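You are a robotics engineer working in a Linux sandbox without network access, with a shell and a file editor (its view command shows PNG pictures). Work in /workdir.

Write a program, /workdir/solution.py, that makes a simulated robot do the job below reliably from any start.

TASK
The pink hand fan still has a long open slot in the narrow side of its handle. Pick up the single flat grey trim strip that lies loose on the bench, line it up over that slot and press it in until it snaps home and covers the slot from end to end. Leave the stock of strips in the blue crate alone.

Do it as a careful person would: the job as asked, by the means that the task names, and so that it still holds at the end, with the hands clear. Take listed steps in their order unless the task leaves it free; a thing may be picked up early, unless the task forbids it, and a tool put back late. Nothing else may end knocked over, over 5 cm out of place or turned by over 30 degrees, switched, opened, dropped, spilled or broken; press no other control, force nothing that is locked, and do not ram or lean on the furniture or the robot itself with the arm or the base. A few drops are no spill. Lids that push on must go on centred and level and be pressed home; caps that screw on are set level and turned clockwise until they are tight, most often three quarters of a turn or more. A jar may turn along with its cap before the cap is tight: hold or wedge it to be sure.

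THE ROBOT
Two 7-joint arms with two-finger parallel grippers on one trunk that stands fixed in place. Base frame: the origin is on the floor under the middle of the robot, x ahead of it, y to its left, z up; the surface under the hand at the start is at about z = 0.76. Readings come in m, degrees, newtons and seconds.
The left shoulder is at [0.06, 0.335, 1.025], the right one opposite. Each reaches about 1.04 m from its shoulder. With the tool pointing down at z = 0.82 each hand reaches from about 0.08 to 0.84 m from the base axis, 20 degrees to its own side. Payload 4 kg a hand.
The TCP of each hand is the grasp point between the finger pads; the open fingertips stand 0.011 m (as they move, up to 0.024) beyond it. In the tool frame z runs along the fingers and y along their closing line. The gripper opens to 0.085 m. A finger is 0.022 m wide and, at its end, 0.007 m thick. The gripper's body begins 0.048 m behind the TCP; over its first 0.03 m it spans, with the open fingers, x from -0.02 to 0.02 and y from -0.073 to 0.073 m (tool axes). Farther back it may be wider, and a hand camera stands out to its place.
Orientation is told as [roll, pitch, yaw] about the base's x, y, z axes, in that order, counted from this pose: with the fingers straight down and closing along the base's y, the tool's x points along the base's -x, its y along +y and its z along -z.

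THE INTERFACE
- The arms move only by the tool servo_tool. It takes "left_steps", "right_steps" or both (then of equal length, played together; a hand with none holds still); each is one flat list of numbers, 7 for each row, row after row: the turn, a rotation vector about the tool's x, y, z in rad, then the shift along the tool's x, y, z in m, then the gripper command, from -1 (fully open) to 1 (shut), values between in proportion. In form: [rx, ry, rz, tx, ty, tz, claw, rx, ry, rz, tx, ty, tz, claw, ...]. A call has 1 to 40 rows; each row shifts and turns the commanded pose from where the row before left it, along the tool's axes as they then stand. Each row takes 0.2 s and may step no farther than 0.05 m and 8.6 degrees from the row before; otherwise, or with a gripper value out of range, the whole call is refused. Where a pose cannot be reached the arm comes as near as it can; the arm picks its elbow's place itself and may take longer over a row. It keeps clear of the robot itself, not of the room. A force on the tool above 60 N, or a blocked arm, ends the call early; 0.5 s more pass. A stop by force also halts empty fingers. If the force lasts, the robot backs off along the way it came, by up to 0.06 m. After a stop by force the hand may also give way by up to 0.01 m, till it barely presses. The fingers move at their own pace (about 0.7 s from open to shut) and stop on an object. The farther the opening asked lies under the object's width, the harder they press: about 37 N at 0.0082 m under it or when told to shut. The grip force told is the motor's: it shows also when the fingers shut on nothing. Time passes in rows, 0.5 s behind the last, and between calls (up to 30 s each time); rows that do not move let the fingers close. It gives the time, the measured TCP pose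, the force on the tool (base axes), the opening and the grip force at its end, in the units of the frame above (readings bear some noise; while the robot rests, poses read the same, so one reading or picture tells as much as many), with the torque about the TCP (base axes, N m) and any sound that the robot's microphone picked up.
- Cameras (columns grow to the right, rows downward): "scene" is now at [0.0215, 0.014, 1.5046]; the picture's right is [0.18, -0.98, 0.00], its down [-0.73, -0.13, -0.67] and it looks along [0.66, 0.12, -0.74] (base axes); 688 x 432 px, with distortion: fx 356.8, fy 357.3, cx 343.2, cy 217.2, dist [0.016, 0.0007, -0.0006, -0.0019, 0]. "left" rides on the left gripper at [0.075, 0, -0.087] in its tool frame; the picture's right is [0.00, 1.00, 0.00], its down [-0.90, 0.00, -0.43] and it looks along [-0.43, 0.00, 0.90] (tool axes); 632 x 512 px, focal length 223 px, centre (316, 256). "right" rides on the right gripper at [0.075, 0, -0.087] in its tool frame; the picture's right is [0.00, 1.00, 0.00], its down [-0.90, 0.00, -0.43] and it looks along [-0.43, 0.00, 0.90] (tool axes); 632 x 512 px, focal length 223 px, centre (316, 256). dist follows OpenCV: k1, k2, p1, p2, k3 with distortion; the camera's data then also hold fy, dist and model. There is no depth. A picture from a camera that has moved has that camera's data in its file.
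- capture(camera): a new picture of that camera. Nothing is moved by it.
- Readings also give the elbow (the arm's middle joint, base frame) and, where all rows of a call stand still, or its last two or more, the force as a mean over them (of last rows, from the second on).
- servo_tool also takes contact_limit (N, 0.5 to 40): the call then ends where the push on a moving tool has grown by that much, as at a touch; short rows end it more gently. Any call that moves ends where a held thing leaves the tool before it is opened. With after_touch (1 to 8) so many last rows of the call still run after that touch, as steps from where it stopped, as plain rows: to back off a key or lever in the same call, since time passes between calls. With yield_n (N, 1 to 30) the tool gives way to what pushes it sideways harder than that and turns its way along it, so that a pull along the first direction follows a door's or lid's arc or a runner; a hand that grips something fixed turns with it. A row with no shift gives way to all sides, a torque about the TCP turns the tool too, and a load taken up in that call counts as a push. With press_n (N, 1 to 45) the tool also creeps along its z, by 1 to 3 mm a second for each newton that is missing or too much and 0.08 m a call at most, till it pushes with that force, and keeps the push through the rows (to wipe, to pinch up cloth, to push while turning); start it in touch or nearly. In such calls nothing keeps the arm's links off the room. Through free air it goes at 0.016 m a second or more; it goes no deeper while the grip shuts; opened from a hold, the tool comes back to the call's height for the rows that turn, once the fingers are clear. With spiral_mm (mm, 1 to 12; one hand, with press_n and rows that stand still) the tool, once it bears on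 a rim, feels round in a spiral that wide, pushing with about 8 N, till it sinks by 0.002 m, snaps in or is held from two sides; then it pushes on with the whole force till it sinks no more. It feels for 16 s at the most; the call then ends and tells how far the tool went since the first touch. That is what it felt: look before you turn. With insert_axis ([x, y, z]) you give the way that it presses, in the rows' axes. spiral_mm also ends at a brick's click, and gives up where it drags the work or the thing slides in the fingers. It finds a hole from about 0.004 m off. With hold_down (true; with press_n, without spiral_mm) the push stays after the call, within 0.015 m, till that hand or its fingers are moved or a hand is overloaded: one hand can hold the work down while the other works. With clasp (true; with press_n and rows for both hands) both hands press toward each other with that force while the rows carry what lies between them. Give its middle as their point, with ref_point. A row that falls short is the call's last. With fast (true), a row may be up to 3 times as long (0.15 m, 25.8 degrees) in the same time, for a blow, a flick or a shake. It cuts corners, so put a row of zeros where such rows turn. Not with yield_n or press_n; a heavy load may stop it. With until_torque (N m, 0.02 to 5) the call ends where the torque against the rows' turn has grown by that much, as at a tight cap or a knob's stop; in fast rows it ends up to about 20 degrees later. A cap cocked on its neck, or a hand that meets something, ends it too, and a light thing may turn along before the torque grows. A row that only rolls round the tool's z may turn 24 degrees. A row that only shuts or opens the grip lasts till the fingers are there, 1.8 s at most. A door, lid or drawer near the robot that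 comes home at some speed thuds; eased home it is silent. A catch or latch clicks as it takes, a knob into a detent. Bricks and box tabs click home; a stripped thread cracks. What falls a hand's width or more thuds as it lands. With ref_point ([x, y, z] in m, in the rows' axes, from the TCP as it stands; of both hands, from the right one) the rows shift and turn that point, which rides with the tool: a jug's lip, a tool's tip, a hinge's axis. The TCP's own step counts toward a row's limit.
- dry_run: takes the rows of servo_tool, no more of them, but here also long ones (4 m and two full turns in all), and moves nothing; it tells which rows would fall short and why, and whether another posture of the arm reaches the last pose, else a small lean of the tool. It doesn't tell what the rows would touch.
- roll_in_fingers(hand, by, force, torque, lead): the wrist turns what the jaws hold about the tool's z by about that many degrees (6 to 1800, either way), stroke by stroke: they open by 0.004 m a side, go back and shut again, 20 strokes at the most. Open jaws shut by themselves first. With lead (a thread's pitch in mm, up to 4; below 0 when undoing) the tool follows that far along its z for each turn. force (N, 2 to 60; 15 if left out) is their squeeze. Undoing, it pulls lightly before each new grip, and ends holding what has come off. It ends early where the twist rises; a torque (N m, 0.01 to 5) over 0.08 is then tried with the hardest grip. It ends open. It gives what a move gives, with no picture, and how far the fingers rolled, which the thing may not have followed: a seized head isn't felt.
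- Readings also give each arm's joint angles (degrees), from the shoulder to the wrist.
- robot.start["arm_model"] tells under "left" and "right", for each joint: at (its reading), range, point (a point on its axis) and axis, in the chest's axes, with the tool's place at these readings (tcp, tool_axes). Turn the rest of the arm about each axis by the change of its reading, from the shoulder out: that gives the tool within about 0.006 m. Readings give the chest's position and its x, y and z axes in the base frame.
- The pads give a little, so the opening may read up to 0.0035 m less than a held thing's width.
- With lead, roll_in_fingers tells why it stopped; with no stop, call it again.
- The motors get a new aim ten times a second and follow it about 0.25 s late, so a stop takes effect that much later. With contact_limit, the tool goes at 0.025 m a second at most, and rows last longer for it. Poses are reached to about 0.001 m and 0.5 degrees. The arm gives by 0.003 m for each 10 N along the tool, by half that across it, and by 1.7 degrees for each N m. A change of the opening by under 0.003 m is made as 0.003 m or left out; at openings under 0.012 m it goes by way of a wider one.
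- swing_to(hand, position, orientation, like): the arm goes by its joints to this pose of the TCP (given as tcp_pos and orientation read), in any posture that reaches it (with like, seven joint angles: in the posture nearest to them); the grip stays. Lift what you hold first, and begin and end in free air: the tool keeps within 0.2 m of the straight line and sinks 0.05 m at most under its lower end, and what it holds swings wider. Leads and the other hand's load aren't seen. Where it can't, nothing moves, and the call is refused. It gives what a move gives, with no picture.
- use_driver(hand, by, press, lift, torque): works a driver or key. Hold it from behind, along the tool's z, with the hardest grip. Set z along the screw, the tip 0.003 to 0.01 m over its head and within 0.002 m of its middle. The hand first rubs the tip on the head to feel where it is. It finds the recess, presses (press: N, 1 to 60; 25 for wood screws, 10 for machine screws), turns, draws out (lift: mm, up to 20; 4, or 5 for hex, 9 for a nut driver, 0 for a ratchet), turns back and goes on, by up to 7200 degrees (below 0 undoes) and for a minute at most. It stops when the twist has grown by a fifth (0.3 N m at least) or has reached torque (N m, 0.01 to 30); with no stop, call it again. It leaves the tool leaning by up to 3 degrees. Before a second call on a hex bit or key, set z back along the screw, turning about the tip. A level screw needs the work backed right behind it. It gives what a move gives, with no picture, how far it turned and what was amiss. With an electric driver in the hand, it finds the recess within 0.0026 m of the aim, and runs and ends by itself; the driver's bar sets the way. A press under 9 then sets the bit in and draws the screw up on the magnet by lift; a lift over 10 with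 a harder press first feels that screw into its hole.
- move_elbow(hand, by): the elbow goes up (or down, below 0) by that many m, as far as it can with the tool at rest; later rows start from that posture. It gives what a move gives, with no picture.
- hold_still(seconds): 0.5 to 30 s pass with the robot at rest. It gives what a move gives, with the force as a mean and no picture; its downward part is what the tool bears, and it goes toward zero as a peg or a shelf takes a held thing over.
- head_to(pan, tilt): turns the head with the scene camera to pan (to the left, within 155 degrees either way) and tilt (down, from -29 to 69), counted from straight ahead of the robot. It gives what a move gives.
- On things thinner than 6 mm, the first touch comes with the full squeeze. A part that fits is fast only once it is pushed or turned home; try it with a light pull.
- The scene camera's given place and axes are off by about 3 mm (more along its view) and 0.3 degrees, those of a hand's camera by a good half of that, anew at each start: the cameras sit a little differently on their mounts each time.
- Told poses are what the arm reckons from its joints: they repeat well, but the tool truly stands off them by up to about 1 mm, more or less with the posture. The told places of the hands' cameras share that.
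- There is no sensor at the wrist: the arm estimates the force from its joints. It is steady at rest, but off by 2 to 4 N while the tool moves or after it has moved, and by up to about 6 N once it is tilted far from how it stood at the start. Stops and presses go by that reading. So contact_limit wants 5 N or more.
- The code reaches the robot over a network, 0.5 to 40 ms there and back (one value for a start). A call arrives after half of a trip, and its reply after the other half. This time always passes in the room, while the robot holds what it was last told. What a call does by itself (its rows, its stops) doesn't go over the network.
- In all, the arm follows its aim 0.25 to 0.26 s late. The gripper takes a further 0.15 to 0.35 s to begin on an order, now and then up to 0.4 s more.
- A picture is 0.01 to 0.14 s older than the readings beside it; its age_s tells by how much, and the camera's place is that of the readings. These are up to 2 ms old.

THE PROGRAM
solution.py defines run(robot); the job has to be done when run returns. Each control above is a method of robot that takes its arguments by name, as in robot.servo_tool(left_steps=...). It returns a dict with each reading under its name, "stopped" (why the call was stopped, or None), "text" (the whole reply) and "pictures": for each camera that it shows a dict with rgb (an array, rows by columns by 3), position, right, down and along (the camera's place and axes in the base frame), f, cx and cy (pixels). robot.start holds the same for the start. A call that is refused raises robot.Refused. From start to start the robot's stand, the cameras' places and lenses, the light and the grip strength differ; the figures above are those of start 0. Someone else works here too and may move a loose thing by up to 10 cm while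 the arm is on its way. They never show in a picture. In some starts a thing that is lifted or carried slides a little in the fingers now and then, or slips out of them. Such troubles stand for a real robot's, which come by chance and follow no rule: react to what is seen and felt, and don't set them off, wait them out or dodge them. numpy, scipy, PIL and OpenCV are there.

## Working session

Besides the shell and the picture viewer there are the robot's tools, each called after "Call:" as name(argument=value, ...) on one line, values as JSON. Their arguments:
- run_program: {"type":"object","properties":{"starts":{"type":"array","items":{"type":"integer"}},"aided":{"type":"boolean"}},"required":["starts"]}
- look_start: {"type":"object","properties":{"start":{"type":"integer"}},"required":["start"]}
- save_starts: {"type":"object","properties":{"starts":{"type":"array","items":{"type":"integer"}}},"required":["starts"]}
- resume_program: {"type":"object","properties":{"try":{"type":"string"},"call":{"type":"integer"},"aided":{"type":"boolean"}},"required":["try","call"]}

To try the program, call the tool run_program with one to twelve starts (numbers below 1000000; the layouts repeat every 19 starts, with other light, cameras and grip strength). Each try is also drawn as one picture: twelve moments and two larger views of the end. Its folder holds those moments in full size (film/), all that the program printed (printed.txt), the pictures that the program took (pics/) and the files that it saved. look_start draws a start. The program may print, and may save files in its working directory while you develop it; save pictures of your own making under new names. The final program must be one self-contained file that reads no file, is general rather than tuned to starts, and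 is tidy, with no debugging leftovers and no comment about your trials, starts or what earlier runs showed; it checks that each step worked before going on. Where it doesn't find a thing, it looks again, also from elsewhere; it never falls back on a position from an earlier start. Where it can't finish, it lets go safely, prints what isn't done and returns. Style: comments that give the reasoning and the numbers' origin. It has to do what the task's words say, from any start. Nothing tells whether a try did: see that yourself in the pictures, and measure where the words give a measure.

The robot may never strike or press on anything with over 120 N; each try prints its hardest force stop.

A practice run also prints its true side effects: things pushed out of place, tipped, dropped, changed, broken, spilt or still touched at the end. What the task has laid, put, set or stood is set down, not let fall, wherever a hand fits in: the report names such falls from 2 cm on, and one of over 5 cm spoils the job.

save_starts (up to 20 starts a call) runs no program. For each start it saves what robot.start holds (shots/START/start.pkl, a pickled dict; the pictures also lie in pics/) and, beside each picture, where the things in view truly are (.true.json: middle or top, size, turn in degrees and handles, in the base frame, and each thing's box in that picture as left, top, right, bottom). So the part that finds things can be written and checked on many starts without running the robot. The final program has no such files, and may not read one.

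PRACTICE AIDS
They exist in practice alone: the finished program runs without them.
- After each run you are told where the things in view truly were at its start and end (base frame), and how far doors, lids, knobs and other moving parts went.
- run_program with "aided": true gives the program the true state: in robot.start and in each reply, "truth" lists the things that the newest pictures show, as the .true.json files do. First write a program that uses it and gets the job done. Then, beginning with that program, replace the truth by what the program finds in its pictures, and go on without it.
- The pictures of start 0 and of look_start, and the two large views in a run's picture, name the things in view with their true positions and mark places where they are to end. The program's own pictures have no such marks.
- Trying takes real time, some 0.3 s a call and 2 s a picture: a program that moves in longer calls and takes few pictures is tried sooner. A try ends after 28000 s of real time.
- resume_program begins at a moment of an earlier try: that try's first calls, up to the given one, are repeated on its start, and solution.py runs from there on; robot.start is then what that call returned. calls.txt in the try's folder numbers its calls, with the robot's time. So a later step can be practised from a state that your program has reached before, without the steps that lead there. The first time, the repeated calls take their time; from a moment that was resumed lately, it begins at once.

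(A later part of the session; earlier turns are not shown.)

```bash
cd /workdir && wc -l dev/p1_vision.py dev/p2_arm.py dev/p3_job.py && cat dev/p3_job.py
```

```text
  432 dev/p1_vision.py
  214 dev/p2_arm.py
  492 dev/p3_job.py
 1138 total


# ------------------------------------------------------------------------------------------ job

ROUNDS = 40                           # a strip that has slipped out may take three to get back
LEANS = (32, 38, 26, 44, 20, 50, 14)  # best first: camera over the strip; more lean, more reach
PEER_HEIGHT = 100 * MM                # the camera then takes in 0.3 m to each side
STRADDLE_OPENING = 23 * MM            # 4 mm spare on each side of the strip
TIP_CLEARANCE = 0.5 * MM              # the fingertips close this far over what the strip lies on
RELEASE_GAP = 2.5 * MM                # any nearer, a strip that tilts in the grip drags the fan
FAN_SWING = 21                        # shifts the handle's middle by 4 cm: both within the limits
FAN_PIVOT = 120 * MM                  # turned about here, the head's drag does not work its hinge
UNMOVED = (10 * MM, 10 * MM, 6)       # along, across, turned: twice what two views differ by
COVERING = (2.5 * MM, 2 * MM, 2)      # along, across, turned: the strip still hides the opening
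IN_LINE = (45 * MM, 2 * MM, 2)        # the same but for a shift along the slot
ROUGHLY_IN_LINE = (45 * MM, 6 * MM, 6)  # that with the error of a slanted view added
LANDED = (0.6 * MM, 0.4 * MM, 0.6 * MM, 0.3)  # along, across, up, turned: about the arm's best
MOST_PUSH = 35                        # newtons; push fits need 30 at the most

# A hold is the hand's pose in the strip's frame. For seating, the strip is pinched at its middle.
# To be moved or turned over it is pinched near an end, with the hand leaning far back from it.
MIDDLE_HOLDS = [pose((0, 0, -STRIP_THICKNESS), turn, lean) for lean in LEANS for turn in (0, 180)]
END_HOLDS = [pose(heading=turn) @ pose((-34 * MM, 0, -STRIP_THICKNESS), slope=50)
             for turn in (0, 180)]


def centred(hold):
    return pose((-hold[0, 3], 0, 0)) @ hold


class Job:
    def __init__(self, robot):
        self.robot, self.readings = robot, dict(robot.start)
        self.arm, self.idle_arm = Arm(self, "left"), Arm(self, "right")
        self.bench = BENCH_Z           # as the fingertips last felt it
        self.bare = []                 # where the strip could be laid down
        self.slot = self.strip = None  # their poses as last seen
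        self.lie = None                # how the strip lay then
        self.grip = None               # the strip's pose in the hand frame while it is held
        self.missed = []               # hand poses at which a pinch has failed
        self.swung = 0                 # how far the fan has been turned aside
        self.misplaced = False         # seen askew from close by, or pressed in vain, as it lies
        self.snapped = False

    def call(self, control, **arguments):
        reply = getattr(self.robot, control)(**arguments)
        DEBUG(*NOTES(control, reply))
        self.readings.update(reply)
        self.snapped |= "snap" in str(reply.get("heard"))
        return reply

    def choose(self, ways):
        """The first way, a list of hand poses, that an arm reaches; that arm takes over."""
        for arm in (self.arm, self.idle_arm):
            for way in ways:
                if all(arm.reaches(hand) for hand in way):
                    if arm is not self.arm:
                        self.arm.park()
                        self.arm, self.idle_arm = arm, self.arm
                    return way
        return None

    # Finding things

    def survey(self, pan):
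        """A picture of the whole bench from the head, with the arms out of the way."""
        self.arm.park()
        self.idle_arm.park()
        self.call("head_to", pan=pan, tilt=45)
        return View(self.call("capture", camera="scene")["pictures"]["scene"])

    def places_to_look(self, likely, candidates):
        """The likely places; then wherever the head, turned anew, sees something like the thing."""
        yield from likely
        for pan in (0, 20, -20):
            for score, guess in candidates(self.survey(pan), BENCH_ZONE, 3 * MM)[:3]:
                if score > 0.55:
                    yield guess

    def peer_at(self, near):
        """Views of a place from above and from both sides, as the fingers hide some of each."""
        for sideways in (0, 0.07, -0.07):
            self.arm.rise(self.bench + PEER_HEIGHT)
            way = self.choose([
                [pose((*near[:2, 3], self.bench + PEER_HEIGHT), arm.bearing(near[:3, 3]))
                 @ pose((-0.06, sideways, 0), slope=lean)]
                for arm in (self.arm, self.idle_arm) for lean in (32, 44, 56, 12)])
            if way:
                self.arm.opening = FULL_OPENING
                self.arm.move(*way)  # a view from short of the pose serves as well
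                yield self.arm.look()

    def find_fan(self):
        for near in self.places_to_look([self.slot], fan_candidates):
            for view in self.peer_at(near):
                slot = see_slot(view, near, may_be_covered=True)
                if slot is not None:
                    return slot
        raise Unfinished("the fan is nowhere to be seen")

    def see_strip(self, view, near, lie):
        if lie == "flat":
            return see_flat_strip(view, near)
        return (see_strip_on_fan if lie == "on the fan" else see_upright_on_fan)(view, self.slot)

    def find_strip(self):
        for near in self.places_to_look([self.strip, self.slot], strip_candidates):
            views = []
            for view in self.peer_at(near):
                views.append(view)
                for lie in ("flat", "on the fan", "upright on the fan"):
                    strip = self.see_strip(view, near, lie)
                    if strip is not None:
                        return lie, strip
            for see in (see_leaning_strip, see_upright_strip):
                for view in views:
                    strip = see(view, near)
                    if strip is not None:
                        return "unsettled", strip
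        raise Unfinished("the strip is nowhere to be seen")

    # Picking up and laying down

    def misses(self, hand):
        return sum(agree(missed, hand, 10 * MM, 10 * MM, 10) for missed in self.missed)

    def choose_hold(self, holds, goals=()):
        """The first hold that can be taken where the strip lies and brought to the goal frames."""
        way = self.choose([
            [raised(frame @ hold, lift)
             for frame in (self.strip, *goals) for lift in (0, CARRY_HEIGHT)]
            for hold in holds
            if self.misses(self.strip @ hold) < 3
            and (self.lie != "flat" or clears_fan(self.slot, self.strip @ hold, STRADDLE_OPENING))])
        DEBUG("hold", self.arm.side, way and angles(relative(self.strip, way[0])))
        return None if way is None else relative(self.strip, way[0])

    def check_strip(self, hold):
        view = self.arm.look()
        strip = self.see_strip(view, self.strip, self.lie)
        if strip is None or not agree(self.strip, strip, *UNMOVED):
            self.missed.append(self.strip @ hold)  # it may be this view that is at fault
            raise Setback("the strip is no longer where it lay")
        self.strip = strip
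        return view

    def approach(self, hold):
        """Bring the fingers just over the strip; gives whether its outer face is up.

        The camera checks on the way, as someone may have moved strip or fan in the meantime.
        """
        over = hold if self.lie == "flat" else centred(hold)  # where the gripper hides neither end
        self.arm.hover(self.strip @ over)
        slot = see_slot(self.check_strip(hold), self.slot)
        if slot is not None and not agree(self.slot, slot, *UNMOVED):
            raise Setback("the fan has been moved")
        self.arm.fingers(STRADDLE_OPENING)  # first, since open fingers might brush the fan
        self.arm.go(raised(self.strip @ over, 14 * MM), step=0.02)
        return shows_ring(self.check_strip(hold), self.strip)

    def over_rim(self, hand, gap):
        """A hand pose found by sight, set so high that a strip in it is gap above the rim.

        The height comes from the touch on the bench, since the camera's is off by millimetres.
        """
        rim = at_height(self.slot, self.bench + RIM_HEIGHT)
        return rim @ at_height(relative(self.slot, hand), gap + TIP_CLEARANCE)

    def pinch(self, hold):
        arm, bench, hand = self.arm, self.bench, self.strip @ hold
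        if self.lie == "on the fan":
            # Feeling for the rim would roll the handle by its round shoulders, and fingers that
            # close too low drag the fan. So they begin high and go lower after each miss.
            gap = (0.6 - 0.3 * self.misses(hand)) * MM
            arm.land(self.over_rim(hand, gap), 1.5 * MM, MM, 0.25 * MM, 1)
        else:
            arm.go(raised(hand, 12 * MM))
            bench = arm.touch_down(25 * MM)
            arm.go(raised(arm.hand(), TIP_CLEARANCE))
        self.misplaced = False
        arm.fingers(9 * MM)  # too wide to catch hold of a cable, or of the strip turned on edge
        DEBUG("  pinched", arm.reading("grip_width"), arm.reading("grasp_force"), "bench", bench)
        # Caught only by its bevel, as may happen on the fan, it reads narrow and would spring out.
        if not arm.holds(STRIP_WIDTH, 0.5 * MM if self.lie == "on the fan" else 2.5 * MM):
            self.missed.append(hand)
            arm.fingers(STRADDLE_OPENING)
            raise Setback("the fingers missed the strip")
        self.bench, self.grip = bench, np.linalg.inv(hold)
        arm.fingers(0)
        arm.go(raised(arm.hand(), 10 * MM), step=4 * MM)

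    def lay_down(self, turn_over=False):
        """Lay the held strip on a bare place, crosswise, where it can be taken from either end.

        To turn it over, the hand tilts it up on its far end and past the vertical.
        """
        arm, hold = self.arm, np.linalg.inv(self.grip)
        from_far_end = pose((-STRIP_LENGTH / 2 - abs(hold[0, 3]), 0, -STRIP_THICKNESS),
                            slope=angles(hold)[1])
        # Room counts for more than nearness: a strip that springs out of the grip can fly 0.12 m.
        here = arm.hand()[:3, 3]
        for point, _ in sorted(self.bare, key=lambda spot: (np.linalg.norm(spot[0] - here)
                                                            - 3 * min(spot[1], 0.15))):
            foot = pose((*point[:2], self.bench + 10 * MM), arm.bearing(point) - 90 * arm.sign)
            way = [foot @ pose(slope=-tilt) @ from_far_end
                   for tilt in (np.linspace(0, 105, 15) if turn_over else [0])]
            either_end = [raised(foot @ other, CARRY_HEIGHT) for other in MIDDLE_HOLDS[:2]]
            if (np.linalg.norm((foot - self.slot)[:2, 3]) > 0.2 and point[1] * arm.sign > 0.08
                    and all(arm.reaches(hand) for hand in way + either_end)):
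                break
        else:
            raise Unfinished("there is no room to lay the strip down")
        DEBUG("lay down", turn_over, foot[:3, 3])
        arm.rise(self.bench + CARRY_HEIGHT)
        arm.go(at_height(way[0], self.bench + CARRY_HEIGHT), *way, step=0.02)
        if turn_over:
            arm.go(raised(arm.hand(), -7 * MM))
        else:
            arm.touch_down(20 * MM)
        arm.fingers(40 * MM)
        self.strip, self.grip = foot, None

    def let_go(self):
        """Empty the hand, wherever a step has left off."""
        if self.grip is not None:
            self.strip = self.arm.hand() @ self.grip  # if it has slipped, it lies near here
            if self.arm.opening == 0:
                self.arm.fingers(0)  # emptied fingers take a moment to shut
                if self.arm.reading("grip_width") > STRIP_THICKNESS / 2:
                    try:
                        self.lay_down()
                    except Setback:
                        self.arm.unwind()
                        raise
            self.grip = None

    # Freeing a strip that cannot be pinched as it lies

    def lift_off(self, hold):
        """Take a strip that stands on the fan by its faces, and put it on the bench."""
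        self.arm.go(self.over_rim(self.strip @ hold, 2 * MM), step=5 * MM)
        self.arm.fingers(0)
        DEBUG("  faces", self.arm.reading("grip_width"), self.arm.reading("grasp_force"))
        self.grip = np.linalg.inv(hold)
        self.lay_down()

    def choose_stroke(self):
        """A sweep across the strip, away from the fan if there is room to begin between them."""
        strip = pose((*self.strip[:2, 3], self.bench), angles(self.strip)[0])
        toward_fan = np.sign(relative(strip, self.slot)[1, 3])
        strokes = [[strip @ pose((along * MM, side * across * MM, 0), turn, lean)
                    for across in (22, 0, -22)]
                   for side in (toward_fan, -toward_fan) for along in (0, -30, 30)
                   for lean in LEANS for turn in (0, 180)]
        return self.choose([stroke for stroke in strokes
                            if all(clears_fan(self.slot, hand, 0) for hand in stroke)])

    def rake(self, stroke):
        """Sweep the shut fingertips over the bench: that lays the strip flat and shifts it."""
        DEBUG("rake", relative(self.strip, stroke[0])[:3, 3], angles(stroke[0]))
        arm = self.arm
        arm.hover(stroke[0])
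        arm.fingers(0)
        arm.go(raised(stroke[0], 20 * MM), step=0.02)
        height = arm.touch_down(30 * MM) + TIP_CLEARANCE
        arm.move(at_height(arm.hand(), height), at_height(stroke[-1], height), step=5 * MM,
                 contact_limit=8)

    def swing_fan_aside(self):
        """Take the fan by its butt and swing the handle away from the strip, about the head."""
        turn = FAN_SWING * np.sign(relative(self.slot, self.strip)[1, 3])
        # The fingers stay higher than a strip on its edge, and well behind the fan's button.
        level = pose((*self.slot[:2, 3], self.bench + 20 * MM), angles(self.slot)[0])
        way = self.choose([[level @ pose((FAN_PIVOT, 0, 0), part)
                            @ pose((-28 * MM - FAN_PIVOT, 0, 0), slope=lean)
                            for part in np.linspace(0, turn, 5)] for lean in LEANS])
        if way is None or abs(self.swung + turn) > FAN_SWING:
            raise Unfinished("no hand can get at the strip without upsetting the fan")
        DEBUG("swing", turn)
        arm = self.arm
        arm.hover(way[0])
        arm.fingers(HANDLE_WIDTH + 18 * MM)
        if arm.move(way[0], step=5 * MM, contact_limit=8):
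            raise Setback("the fingers met something above the fan's butt")
        arm.fingers(HANDLE_WIDTH - 4 * MM)
        if arm.holds(HANDLE_WIDTH):
            arm.move(*way, step=5 * MM)
            self.swung += turn
        arm.fingers(HANDLE_WIDTH + 18 * MM)

    # Seating

    def measure_grip(self, view, kind, doubt):
        """Where the strip sits in the fingers; it may have slid there since the last look."""
        strip, share = fit(view, self.arm.hand() @ self.grip, STRIP_ENDS, kind, doubt)
        if share < 0.5 or not self.arm.holds(STRIP_WIDTH):
            raise Setback("the strip does not sit right in the fingers")
        self.grip = relative(self.arm.hand(), strip)
        DEBUG("  grip", np.linalg.inv(self.grip)[:3, 3] * 1e3, angles(np.linalg.inv(self.grip)))

    def seat(self):
        """Line the held strip up over the slot and let it drop in."""
        arm = self.arm

        def lined_up():
            return self.slot @ np.linalg.inv(self.grip)

        # A halt behind the fan, where the strip shows against the bench and the slot is in view.
        behind = pose(place(pose(heading=angles(self.slot)[0]), (-0.11, 0, 0)))
        arm.rise(self.bench + CARRY_HEIGHT)
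        arm.go(behind @ at_height(lined_up(), self.bench + CARRY_HEIGHT), step=0.02)
        view = arm.look()
        self.measure_grip(view, ON_BENCH, (8, 3, 3, 1, 1.5, 0.2))
        slot = see_slot(view, self.slot, may_be_covered=True)
        if slot is None or not agree(self.slot, slot, *UNMOVED):
            raise Setback("the fan is no longer where it lay")

        hover = self.over_rim(lined_up(), 8 * MM)
        arm.go(behind @ hover, hover, step=0.02)
        for _ in range(10):
            view = arm.look()
            slot = fit_handle(view, self.slot, HANDLE_ENDS)
            if slot is None:
                raise Setback("the fan is not under the strip")
            self.slot = slot
            self.measure_grip(view, IN_HAND, (6, 2, 0.5, 1, 0.1, 0.1))
            target = self.over_rim(lined_up(), RELEASE_GAP)
            DEBUG("  off", (relative(pose(target[:3, 3], angles(target)[0]), arm.hand())[:3, 3] * 1e3).round(2), round(angles(arm.hand())[0] - angles(target)[0], 2))
            # Half of what the bevel of the recess still guides in.
            if arm.is_at(target, 0.9 * MM, 0.7 * MM, MM, 0.5):
                break
            arm.land(target, *LANDED)
        else:
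            raise Setback("the strip could not be lined up")
        self.release()

    def shift_home(self, hold):
        """Carry a strip that was in line with the slot the rest of the way along it."""
        self.arm.land(self.over_rim(self.slot @ hold, RELEASE_GAP), *LANDED)
        self.release()
        self.arm.go(self.over_rim(self.slot @ centred(hold), 14 * MM))

    def release(self):
        self.arm.fingers(20 * MM)
        self.strip, self.grip = self.slot, None
        self.arm.go(raised(self.arm.hand(), 12 * MM), step=4 * MM)

    def look_at_slot(self):
        """Measure handle and strip from just above; gives the view, or None if either is unclear."""
        self.arm.fingers(60 * MM)
        view = self.arm.look()
        slot = fit_handle(view, self.slot)
        strip = None if slot is None else see_strip_on_fan(view, slot)
        DEBUG("  covers", strip is not None and ((relative(slot, strip)[:3, 3] * 1e3).round(2), angles(relative(slot, strip)).round(2)))
        if strip is None:
            return None
        self.slot, self.strip = slot, strip
        return view

    def covers_slot(self):
        return agree(self.slot, self.strip, *COVERING)

    def lies_ready(self):
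        """Whether a strip found on the fan only needs pressing; if so, the hand ends over it.

        That is judged from straight above: seen aslant, the handle's flank shifts its outline.
        """
        if not agree(self.slot, self.strip, *ROUGHLY_IN_LINE):
            return False
        way = self.choose([[raised(self.slot @ hold, lift) for lift in (0, CARRY_HEIGHT)]
                           for hold in MIDDLE_HOLDS])
        if way is None:
            return False
        hold = relative(self.slot, way[0])
        self.arm.hover(way[0])
        self.arm.go(self.over_rim(way[0], 14 * MM), step=0.02)
        view = self.look_at_slot()
        if view is None or self.misplaced or not self.covers_slot():
            return False
        self.arm.go(self.over_rim(self.slot @ hold, 14 * MM))
        return shows_ring(view, self.strip)

    def press(self):
        """Push on the strip's middle with shut fingertips, ever harder, till it snaps."""
        arm = self.arm
        if self.look_at_slot() is None:
            raise Setback("the strip is not made out on the slot")
        if not self.covers_slot():
            self.misplaced = True
            raise Setback("the strip lies askew on the slot")
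        arm.fingers(0)
        unloaded = arm.reading("wrist_force")
        arm.touch_down(20 * MM)
        pushed = np.zeros(3)
        for _ in range(14):
            force = arm.reading("wrist_force") - unloaded
            DEBUG("  press", force, arm.hand()[:3, 3], round((arm.hand()[2, 3] - self.bench) * 1e3, 1))
            if self.snapped or force[2] > MOST_PUSH:
                break
            # The arm gives, so 4 mm add about 4 N. It gives aslant, too; yielding to the sideways
            # force keeps that from tipping the fan.
            shift = np.r_[0.2 * force[:2], -4] * MM
            pushed += shift
            if arm.move(pose(shift) @ arm.hand(), step=MM):
                break
        relaxed = pose(-pushed) @ arm.hand()
        arm.move(relaxed, raised(relaxed, 15 * MM), step=4 * MM)
        if not self.snapped:
            self.misplaced = True
            raise Setback("the strip did not snap in")

    # The whole

    def advance(self):
        """One round: see how things lie, and take the strip as far as it will go from there."""
        self.slot = self.find_fan()
        self.lie, self.strip = self.find_strip()
        DEBUG("found", self.lie, self.strip[:3, 3], angles(self.strip), "slot", self.slot[:3, 3], angles(self.slot))
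        if self.lie == "on the fan" and self.lies_ready():
            self.press()
            return
        if self.lie == "upright on the fan":
            hold = self.choose_hold(MIDDLE_HOLDS)
            if hold is not None:
                self.approach(hold)
                self.lift_off(hold)
                return
        elif self.lie != "unsettled":
            # A strip in line with the slot has sunk in at one end, and only the other stands proud.
            covering = self.covers_slot()
            half_sunk = agree(self.slot, self.strip, *IN_LINE) and not covering
            along = 31 * MM * np.sign(relative(self.slot, self.strip)[0, 3]) if half_sunk else 0
            holds = [pose((along, 0, 0)) @ hold for hold in MIDDLE_HOLDS]
            hold = self.choose_hold(holds, goals=[self.slot])
            if hold is not None and self.approach(hold):
                if half_sunk:
                    self.pinch(hold)
                    self.shift_home(hold)
                elif self.misplaced or not covering:
                    self.pinch(hold)
                    self.seat()
                self.press()
                return
            hold = self.choose_hold(END_HOLDS)
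            if hold is not None:
                face_up = self.approach(hold)
                self.pinch(hold)
                self.lay_down(turn_over=not face_up)
                return
        if "on the fan" in self.lie:
            raise Unfinished("no hand gets hold of the strip, which lies loose on the fan")
        stroke = self.choose_stroke()
        if stroke is None:
            self.swing_fan_aside()
        else:
            self.rake(stroke)

    def work(self):
        view = self.survey(pan=0)
        self.slot = fan_candidates(view, BENCH_ZONE, 3 * MM)[0][1]
        self.strip = strip_candidates(view, BENCH_ZONE, 3 * MM)[0][1]
        self.bare = bare_places(view, self.strip)
        for done in range(ROUNDS):
            try:
                if done:
                    self.let_go()
                    self.arm.unwind()
                self.advance()
            except Setback as setback:
                print("Looking again:", setback)
            if self.snapped:
                return
        raise Unfinished(f"it did not snap in within {ROUNDS} rounds")


def run(robot):
    job = Job(robot)
    try:
        job.work()
        if job.look_at_slot() is not None and job.covers_slot():
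            print("Done: the strip has snapped home and covers the slot.")
        else:
            print("The strip has snapped in, but it is not seen to cover the slot.")
    except (Unfinished, Setback, robot.Refused) as reason:
        print("Not done: the strip is not pressed into the slot, because", reason)
    try:
        job.let_go()
    except (Unfinished, Setback, robot.Refused):
        job.arm.move(at_height(job.arm.hand(), job.bench), step=5 * MM, contact_limit=5)
        job.arm.opening = STRADDLE_OPENING
        job.arm.move(job.arm.hand())
    job.arm.park()
```

```bash
cd /workdir && sed -n 150,420p runs/061_start140090/log.txt | grep -v "^      J"; ls runs/061_start140090/pics
```

```text
    fit 152 grey 0.96 [-0.05 -0.51 -0.06  0.1   0.02 -0.   -0.12]
  on fan? strip_t 0.73 [ 0.8019 -0.0722  0.8026] -14.845963806172552
    fit 132 bluish 0.78 [ 0.32 -0.24  2.02 -1.08 -0.03 -0.03  0.1 ]
    cutout [151.   0.]
  covers (array([-1.46, -0.84,  4.02]), array([ 1.93, -0.03, -0.03]))
hold left [-0. 32. -0.]
 [65] picture | TRUE d fan [0.813, -0.079, 0.783] -18.0 3 [0.76, 0.806] | TRUE strip [0.801, -0.076, 0.803] -16.0 170 [0.798, 0.807]
  on fan? strip_t 0.6 [ 0.8039 -0.0732  0.8026] -14.845963806172552
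  on fan? strip_t 0.37 [0.8169 0.0248 0.8026] 57.15403619382745
  on fan? strip_t 0.27 [ 0.7519 -0.0082  0.8026] -89.84596380617255
  on fan? strip_t 0.23 [0.7199 0.0088 0.8026] -89.84596380617255
    fit 132 bluish 0.49 [-2.62 -0.52  1.25  1.43 -0.12 -0.02 -0.11]
Looking again: the strip is no longer where it lay
  unwind [-19.6   5.8  -6.4  99.2   0.2  75.1 113. ] [-24.9   6.3 -12.7  98.5   1.3  75.4 112. ]
 [68] picture | TRUE d fan [0.813, -0.079, 0.783] -18.0 3 [0.76, 0.806] | TRUE strip [0.801, -0.076, 0.803] -16.0 170 [0.798, 0.807]
  fan? 0.83 [ 0.8019 -0.0702  0.8024] -19.999999999999993
    fit 120 red 0.43 [-7.36  1.06 11.14  0.71  0.02 -0.    0.43]
    fit 152 grey 0.96 [ 3.06 -0.97  0.82  2.04  0.04  0.    0.05]
 [70] picture | TRUE d fan [0.813, -0.079, 0.783] -18.0 3 [0.76, 0.806] | TRUE strip [0.801, -0.076, 0.803] -16.0 170 [0.798, 0.807]
  flat? 0.52 [ 0.8796 -0.2724  0.762 ] 0.0
    fit 132 grey 0.27 [  7.24 -11.55 -14.32   4.19  -0.2    0.01  -1.3 ]
    cutout [0. 0.]
  flat? 0.49 [ 0.7986 -0.0759  0.762 ] 156.0
    fit 132 grey 0.08 [-5.7  -3.19  0.46  6.69  0.01  0.    0.04]
    cutout [0. 1.]
  flat? 0.48 [ 0.9321 -0.0834  0.762 ] 164.0
    fit 132 grey 0.54 [-2.7  -2.83 -9.45 -0.32  0.06  0.04 -1.44]
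    cutout [0. 0.]
  on fan? strip_t 0.75 [ 0.8014 -0.0711  0.8036] -14.961281425288114
    fit 132 bluish 0.81 [ 2.01 -0.5   0.17 -1.39  0.11 -0.02  0.1 ]
    cutout [154.   0.]
found on the fan [ 0.8032 -0.0721  0.8037] [-16.334    3.3415  -0.2285] slot [ 0.8044 -0.0721  0.8016] [-17.9613   3.235   -0.1135]
 [74] picture | TRUE d fan [0.813, -0.079, 0.783] -18.0 3 [0.76, 0.806] | TRUE strip [0.801, -0.076, 0.803] -16.0 170 [0.798, 0.807]
    fit 152 grey 0.96 [-0.38 -0.21 -0.33  0.14  0.04  0.   -0.2 ]
  on fan? strip_t 0.7 [ 0.802  -0.0722  0.8033] -14.81977129970386
    fit 132 bluish 0.69 [ 0.24 -0.36  1.69 -1.7  -0.11 -0.03 -0.02]
    cutout [128.   1.]
  covers (array([-1.53, -0.96,  3.69]), array([ 1.31, -0.11, -0.03]))
hold left [-0. 32.  0.]
 [77] picture | TRUE d fan [0.813, -0.079, 0.783] -18.0 3 [0.76, 0.806] | TRUE strip [0.801, -0.076, 0.803] -16.0 170 [0.798, 0.807]
  on fan? strip_t 0.68 [ 0.805  -0.0732  0.8033] -14.81977129970386
  on fan? strip_t 0.37 [0.816  0.0238 0.8033] 54.180228700296134
  on fan? strip_t 0.29 [ 0.897  -0.0922  0.8033] 42.180228700296134
  on fan? strip_t 0.27 [ 0.903  -0.1662  0.8033] -89.81977129970387
    fit 132 bluish 0.81 [-1.72 -0.36  1.78  1.6  -0.16 -0.01  0.25]
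    cutout [129.   0.]
  fan? 0.81 [ 0.802  -0.0702  0.8024] -19.999999999999993
    fit 120 red 0.39 [ 3.43  0.4   5.28 -0.42  0.    0.    0.19]
  fan? 0.58 [ 0.99   -0.1262  0.8024] 165.0
    fit 120 red 0.49 [ 5.33 -3.18  3.92  6.9  -0.05  0.02  1.1 ]
 [80] picture | TRUE d fan [0.813, -0.079, 0.783] -18.0 3 [0.76, 0.806] | TRUE strip [0.801, -0.076, 0.803] -16.0 170 [0.798, 0.807]
  on fan? strip_t 0.7 [ 0.803  -0.0732  0.8033] -14.81977129970386
    fit 132 bluish 0.83 [-0.91  0.15  3.16 -1.22 -0.14 -0.02  0.04]
    cutout [135.   0.]
    ring 0.009
hold left [ 0. 50.  0.]
 [83] picture | TRUE d fan [0.813, -0.079, 0.783] -18.0 3 [0.76, 0.806] | TRUE strip [0.801, -0.076, 0.803] -16.0 170 [0.798, 0.807]
  on fan? strip_t 0.89 [ 0.803  -0.0722  0.8033] -14.81977129970386
    fit 132 bluish 0.95 [ 0.65 -0.33  0.63 -1.25  0.08 -0.02  0.16]
    cutout [170.   0.]
  fan? 0.82 [ 0.802  -0.0702  0.8024] -19.999999999999993
    fit 120 red 0.45 [-7.77  0.63 13.03  0.57  0.02 -0.    0.51]
  fan? 0.57 [ 0.99   -0.1262  0.8024] 165.0
    fit 120 red 0.5 [ 6.74 -2.4   4.13  7.25 -0.07  0.02  1.41]
 [86] picture | TRUE d fan [0.813, -0.079, 0.783] -18.0 3 [0.76, 0.806] | TRUE strip [0.801, -0.076, 0.803] -16.0 170 [0.798, 0.807]
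  on fan? strip_t 0.78 [ 0.803  -0.0732  0.8033] -14.81977129970386
    fit 132 bluish 0.91 [-0.65 -0.35 -0.48 -1.59 -0.01 -0.    0.48]
    cutout [162.   0.]
    ring 0.006
  landed [0.34 0.43 0.28] -0.46
  landed [-0.49 -0.1  -0.34] -0.46
  landed [-0.12  0.02 -0.22] 0.24
  stopped: stopped in row 1 (left hand): the held thing left the tool; the commanded pose is now the measured o [ 0.77   -0.0639  0.8014]
  pinched 0.0068 0.0 bench 0.7594420350431826
Looking again: the fingers missed the strip
  unwind [-43.3   8.  -33.8  97.9   4.3  75.5 108.8] [-24.9   6.3 -12.7  98.5   1.3  75.4 112. ]
 [94] picture | TRUE d fan [0.813, -0.078, 0.783] -19.0 3 [0.76, 0.806] | TRUE strip [0.803, -0.073, 0.801] -19.0 177 [0.798, 0.805]
  fan? 0.83 [ 0.802  -0.0682  0.8024] -19.999999999999993
    fit 120 red 0.42 [-7.04  0.82 10.61  0.27  0.02  0.    0.26]
    fit 152 grey 0.96 [ 3.02 -1.47 -0.77  1.55 -0.    0.    0.06]
 [96] picture | TRUE d fan [0.813, -0.078, 0.783] -19.0 3 [0.76, 0.806] | TRUE strip [0.803, -0.073, 0.801] -19.0 177 [0.798, 0.805]
  flat? 0.55 [ 0.8813 -0.2734  0.762 ] 0.0
    fit 132 grey 0.3 [ 5.71 -2.45 -6.47  4.87 -0.09 -0.01 -0.23]
    cutout [ 0. 80.]
  flat? 0.49 [ 0.9323 -0.0829  0.762 ] 164.0
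    fit 132 grey 0.56 [-3.67 -3.08 -8.94 -0.35  0.07  0.03 -1.55]
    cutout [0. 1.]
  flat? 0.47 [ 0.8018 -0.0679  0.762 ] 168.0
    fit 132 grey 0.07 [-5.51 -0.08  0.21 -1.21  0.    0.   -0.01]
    cutout [0. 1.]
  on fan? strip_t 0.82 [ 0.8044 -0.0706  0.8027] -18.44943604565534
    fit 132 bluish 0.93 [ 0.38 -0.17  0.08 -0.34  0.08 -0.    0.19]
    cutout [153.   0.]
found on the fan [ 0.8047 -0.0709  0.8028] [-18.7823   3.274   -0.0724] slot [ 0.8044 -0.0706  0.8007] [-18.4494   3.1956  -0.0861]
 [100] picture | TRUE d fan [0.813, -0.078, 0.783] -19.0 3 [0.76, 0.806] | TRUE strip [0.803, -0.073, 0.801] -19.0 177 [0.798, 0.805]
    fit 152 grey 0.95 [-0.07 -0.77  0.06 -0.12  0.06 -0.   -0.2 ]
  on fan? strip_t 0.81 [ 0.8051 -0.0713  0.8027] -18.568740584795727
    fit 132 bluish 0.93 [-1.38  0.06 -0.89 -0.14  0.07  0.02  0.04]
    cutout [148.   0.]
  covers (array([-0.32,  0.38,  1.11]), array([-0.13,  0.07,  0.02]))
    ring 0.006
hold left [-0. 32.  0.]
 [104] picture | TRUE d fan [0.813, -0.078, 0.783] -19.0 3 [0.76, 0.806] | TRUE strip [0.803, -0.073, 0.801] -19.0 177 [0.798, 0.805]
  on fan? strip_t 0.7 [ 0.8041 -0.0703  0.8027] -18.568740584795727
    fit 132 bluish 0.77 [-0.34 -0.17  0.62  0.36 -0.06  0.01 -0.04]
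    cutout [168.   0.]
  fan? 0.82 [ 0.8021 -0.0693  0.8024] -19.999999999999993
    fit 120 red 0.37 [ 4.28 -0.46  5.47  0.29  0.    0.    0.2 ]
  fan? 0.58 [ 0.9901 -0.1253  0.8024] 165.0
    fit 120 red 0.49 [ 5.61 -2.59  4.29  7.21 -0.05  0.02  1.1 ]
 [107] picture | TRUE d fan [0.813, -0.078, 0.783] -19.0 3 [0.76, 0.806] | TRUE strip [0.803, -0.073, 0.801] -19.0 177 [0.798, 0.805]
  on fan? strip_t 0.78 [ 0.8051 -0.0713  0.8027] -18.568740584795727
    fit 132 bluish 0.89 [-0.43  0.19  1.4   0.22 -0.07  0.01 -0.02]
    cutout [132.   0.]
    ring 0.008
hold left [ 0. 50. -0.]
 [110] picture | TRUE d fan [0.813, -0.078, 0.783] -19.0 3 [0.76, 0.806] | TRUE strip [0.803, -0.073, 0.801] -19.0 177 [0.798, 0.805]
  on fan? strip_t 0.91 [ 0.8041 -0.0703  0.8027] -18.568740584795727
    fit 132 bluish 0.99 [ 0.28 -0.36 -0.35 -0.07 -0.05 -0.03  0.12]
    cutout [150.   0.]
  fan? 0.84 [ 0.8021 -0.0693  0.8024] -19.999999999999993
    fit 120 red 0.38 [-2.66 -0.44  6.56  0.51  0.01 -0.    0.21]
  fan? 0.57 [ 0.9901 -0.1273  0.8024] 165.0
    fit 120 red 0.49 [ 4.4  -2.09  2.52  7.2  -0.04  0.02  1.32]
 [113] picture | TRUE d fan [0.813, -0.078, 0.783] -19.0 3 [0.76, 0.806] | TRUE strip [0.803, -0.073, 0.801] -19.0 177 [0.798, 0.805]
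  on fan? strip_t 0.79 [ 0.8041 -0.0713  0.8027] -18.568740584795727
    fit 132 bluish 0.89 [-0.34  0.15  0.05 -0.13 -0.05 -0.04  0.09]
    cutout [149.   0.]
    ring 0.005
  landed [-0.65 -0.15 -0.28] -0.45
  landed [0.1  0.79 0.2 ] 0.05
  pinched 0.0081 0.1 bench 0.7594420350431826
Looking again: the fingers missed the strip
  unwind [-73.9  23.9 -83.8  97.8  24.   79.9  86.6] [-24.9   6.3 -12.7  98.5   1.3  75.4 112. ]
  unwound [-25.6   6.5 -13.4  98.2   1.4  75.7 112.2] 184.2 None
 [121] picture | TRUE d fan [0.813, -0.077, 0.783] -19.0 3 [0.76, 0.806] | TRUE strip [0.803, -0.072, 0.801] -19.0 177 [0.798, 0.805]
  fan? 0.85 [ 0.8021 -0.0673  0.8024] -19.999999999999993
    fit 120 red 0.43 [-7.92  0.99 13.35 -0.36  0.02 -0.    0.58]
    fit 152 grey 0.96 [ 3.46 -1.03 -0.5   0.92  0.   -0.    0.08]
 [123] picture | TRUE d fan [0.813, -0.077, 0.783] -19.0 3 [0.76, 0.806] | TRUE strip [0.803, -0.072, 0.801] -19.0 177 [0.798, 0.805]
  flat? 0.52 [ 0.8798 -0.2711  0.762 ] 0.0
    fit 132 grey 0.31 [ 5.47 -3.24 -5.05  4.25 -0.11 -0.02  0.04]
    cutout [ 0. 62.]
  flat? 0.48 [ 0.9293 -0.0821  0.762 ] 164.0
    fit 132 grey 0.57 [ -7.31  -2.71 -11.03  -1.32   0.12   0.03  -1.56]
    cutout [0. 0.]
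  flat? 0.47 [ 0.8018 -0.0656  0.762 ] 168.0
    fit 132 grey 0.08 [-5.17  0.96  0.1  -1.92  0.   -0.   -0.02]
    cutout [0. 1.]
  on fan? strip_t 0.72 [ 0.802  -0.0685  0.8024] -19.077871802658272
    fit 132 bluish 0.95 [ 2.75 -0.21 -0.04 -0.06  0.01 -0.    0.36]
    cutout [133.   0.]
found on the fan [ 0.8045 -0.0696  0.8024] [-19.1375   3.2165  -0.0508] slot [ 0.805  -0.0695  0.8004] [-19.0779   3.2039  -0.053 ]
 [127] picture | TRUE d fan [0.813, -0.077, 0.783] -19.0 3 [0.76, 0.806] | TRUE strip [0.803, -0.072, 0.801] -19.0 177 [0.798, 0.805]
    fit 152 grey 0.94 [-0.2  -0.66  0.03  0.02  0.04 -0.   -0.11]
  on fan? strip_t 0.8 [ 0.8056 -0.07    0.8024] -19.05472576889859
    fit 132 bluish 0.88 [-1.12 -0.07  0.64  0.08  0.02  0.02 -0.07]
    cutout [148.   0.]
  covers (array([-0.06,  0.26,  2.64]), array([0.08, 0.02, 0.02]))
    ring 0.008
hold left [-0. 32. -0.]
 [131] picture | TRUE d fan [0.813, -0.077, 0.783] -19.0 3 [0.76, 0.806] | TRUE strip [0.803, -0.072, 0.801] -19.0 177 [0.798, 0.805]
  on fan? strip_t 0.86 [ 0.8046 -0.069   0.8024] -19.05472576889859
    fit 132 bluish 0.78 [-0.48 -0.3   0.84  0.13  0.03 -0.01 -0.21]
    cutout [122.   0.]
  fan? 0.85 [ 0.8026 -0.068   0.8024] -19.999999999999993
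    fit 120 red 0.43 [-5.49  0.78  5.04 -0.33 -0.    0.   -0.15]
  fan? 0.57 [ 0.9906 -0.126   0.8024] 165.0
    fit 120 red 0.49 [ 5.64 -2.9   4.4   6.87 -0.05  0.02  1.11]
 [134] picture | TRUE d fan [0.813, -0.077, 0.783] -19.0 3 [0.76, 0.806] | TRUE strip [0.803, -0.072, 0.801] -19.0 177 [0.798, 0.805]
  on fan? strip_t 0.78 [ 0.8056 -0.07    0.8024] -19.05472576889859
    fit 132 bluish 0.81 [-1.54 -0.12 -0.5   0.22  0.06 -0.    0.07]
    cutout [125.   0.]
    ring 0.009
hold left [-0. 50. -0.]
flipped [ 42.3  55.5  19.5  74.5  -7.6  -0.2 -12.3]
  unwind [-48.3   8.7 -40.1  98.1   5.5  75.3 107.1] [-24.9   6.3 -12.7  98.5   1.3  75.4 112. ]
 [139] picture | TRUE d fan [0.813, -0.077, 0.783] -19.0 3 [0.76, 0.806] | TRUE strip [0.803, -0.072, 0.801] -19.0 177 [0.798, 0.805]
  on fan? strip_t 0.88 [ 0.8036 -0.069   0.8024] -19.05472576889859
    fit 132 bluish 0.91 [ 0.68  0.01  1.54 -0.29  0.18 -0.02  0.07]
    cutout [145.   0.]
  fan? 0.84 [ 0.8026 -0.068   0.8024] -19.999999999999993
    fit 120 red 0.44 [-7.5   0.54 10.5  -0.54  0.01 -0.    0.46]
  fan? 0.57 [ 0.9906 -0.126   0.8024] 165.0
    fit 120 red 0.49 [ 5.23 -2.46  2.95  6.93 -0.06  0.02  1.25]
 [142] picture | TRUE d fan [0.813, -0.077, 0.783] -19.0 3 [0.76, 0.806] | TRUE strip [0.803, -0.072, 0.801] -19.0 177 [0.798, 0.805]
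  on fan? strip_t 0.77 [ 0.8036 -0.07    0.8024] -19.05472576889859
    fit 132 bluish 0.81 [ 0.5   0.22  0.56  0.03 -0.06 -0.04  0.23]
    cutout [164.   0.]
    ring 0.002
  landed [-0.41  0.47  0.29] -0.31
  landed [-0.22  0.54 -0.01] -0.31
  pinched 0.0084 0.3 bench 0.7594420350431826
Looking again: the fingers missed the strip
  unwind [-49.6   8.5 -41.1  98.4   5.4  75.  107.1] [-24.9   6.3 -12.7  98.5   1.3  75.4 112. ]
 [149] picture | TRUE d fan [0.813, -0.077, 0.783] -19.0 3 [0.76, 0.806] | TRUE strip [0.803, -0.073, 0.801] -19.0 177 [0.798, 0.805]
  fan? 0.84 [ 0.8026 -0.07    0.8024] -19.999999999999993
    fit 120 red 0.43 [-8.77  1.2  12.57 -0.4   0.02  0.    0.32]
    fit 152 grey 0.96 [ 1.85  0.08  0.59  0.86  0.03 -0.    0.13]
 [151] picture | TRUE d fan [0.813, -0.077, 0.783] -19.0 3 [0.76, 0.806] | TRUE strip [0.803, -0.073, 0.801] -19.0 177 [0.798, 0.805]
  flat? 0.5 [ 0.8846 -0.2685  0.762 ] 15.999999999999996
    fit 132 grey 0.2 [ 1.75 -4.76 -6.6  -0.08 -0.07 -0.04  0.35]
    cutout [  0. 105.]
  flat? 0.46 [ 0.9311 -0.084   0.762 ] 164.0
    fit 132 grey 0.53 [ -6.22  -2.76 -12.44  -1.18   0.15   0.04  -1.33]
    cutout [0. 0.]
000_left.json
000_left.png
000_right.json
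000_right.png
000_scene.json
000_scene.png
005_scene.json
005_scene.png
008_left.json
008_left.png
010_left.json
010_left.png
013_left.json
013_left.png
016_left.json
016_left.png
034_left.json
034_left.png
037_left.json
037_left.png
041_left.json
041_left.png
045_left.json
045_left.png
049_left.json
049_left.png
066_left.json
066_left.png
070_left.json
070_left.png
073_left.json
073_left.png
077_left.json
077_left.png
081_left.json
081_left.png
085_left.json
085_left.png
087_left.json
087_left.png
092_left.json
092_left.png
095_left.json
095_left.png
099_left.json
099_left.png
102_left.json
102_left.png
106_left.json
106_left.png
115_left.json
115_left.png
117_left.json
117_left.png
122_left.json
122_left.png
126_left.json
126_left.png
130_left.json
130_left.png
133_left.json
133_left.png
137_left.json
137_left.png
146_left.json
146_left.png
149_left.json
149_left.png
153_left.json
153_left.png
157_left.json
157_left.png
161_left.json
161_left.png
167_left.json
167_left.png
170_left.json
170_left.png
178_left.json
178_left.png
180_left.json
180_left.png
184_left.json
184_left.png
189_left.json
189_left.png
192_left.json
192_left.png
```

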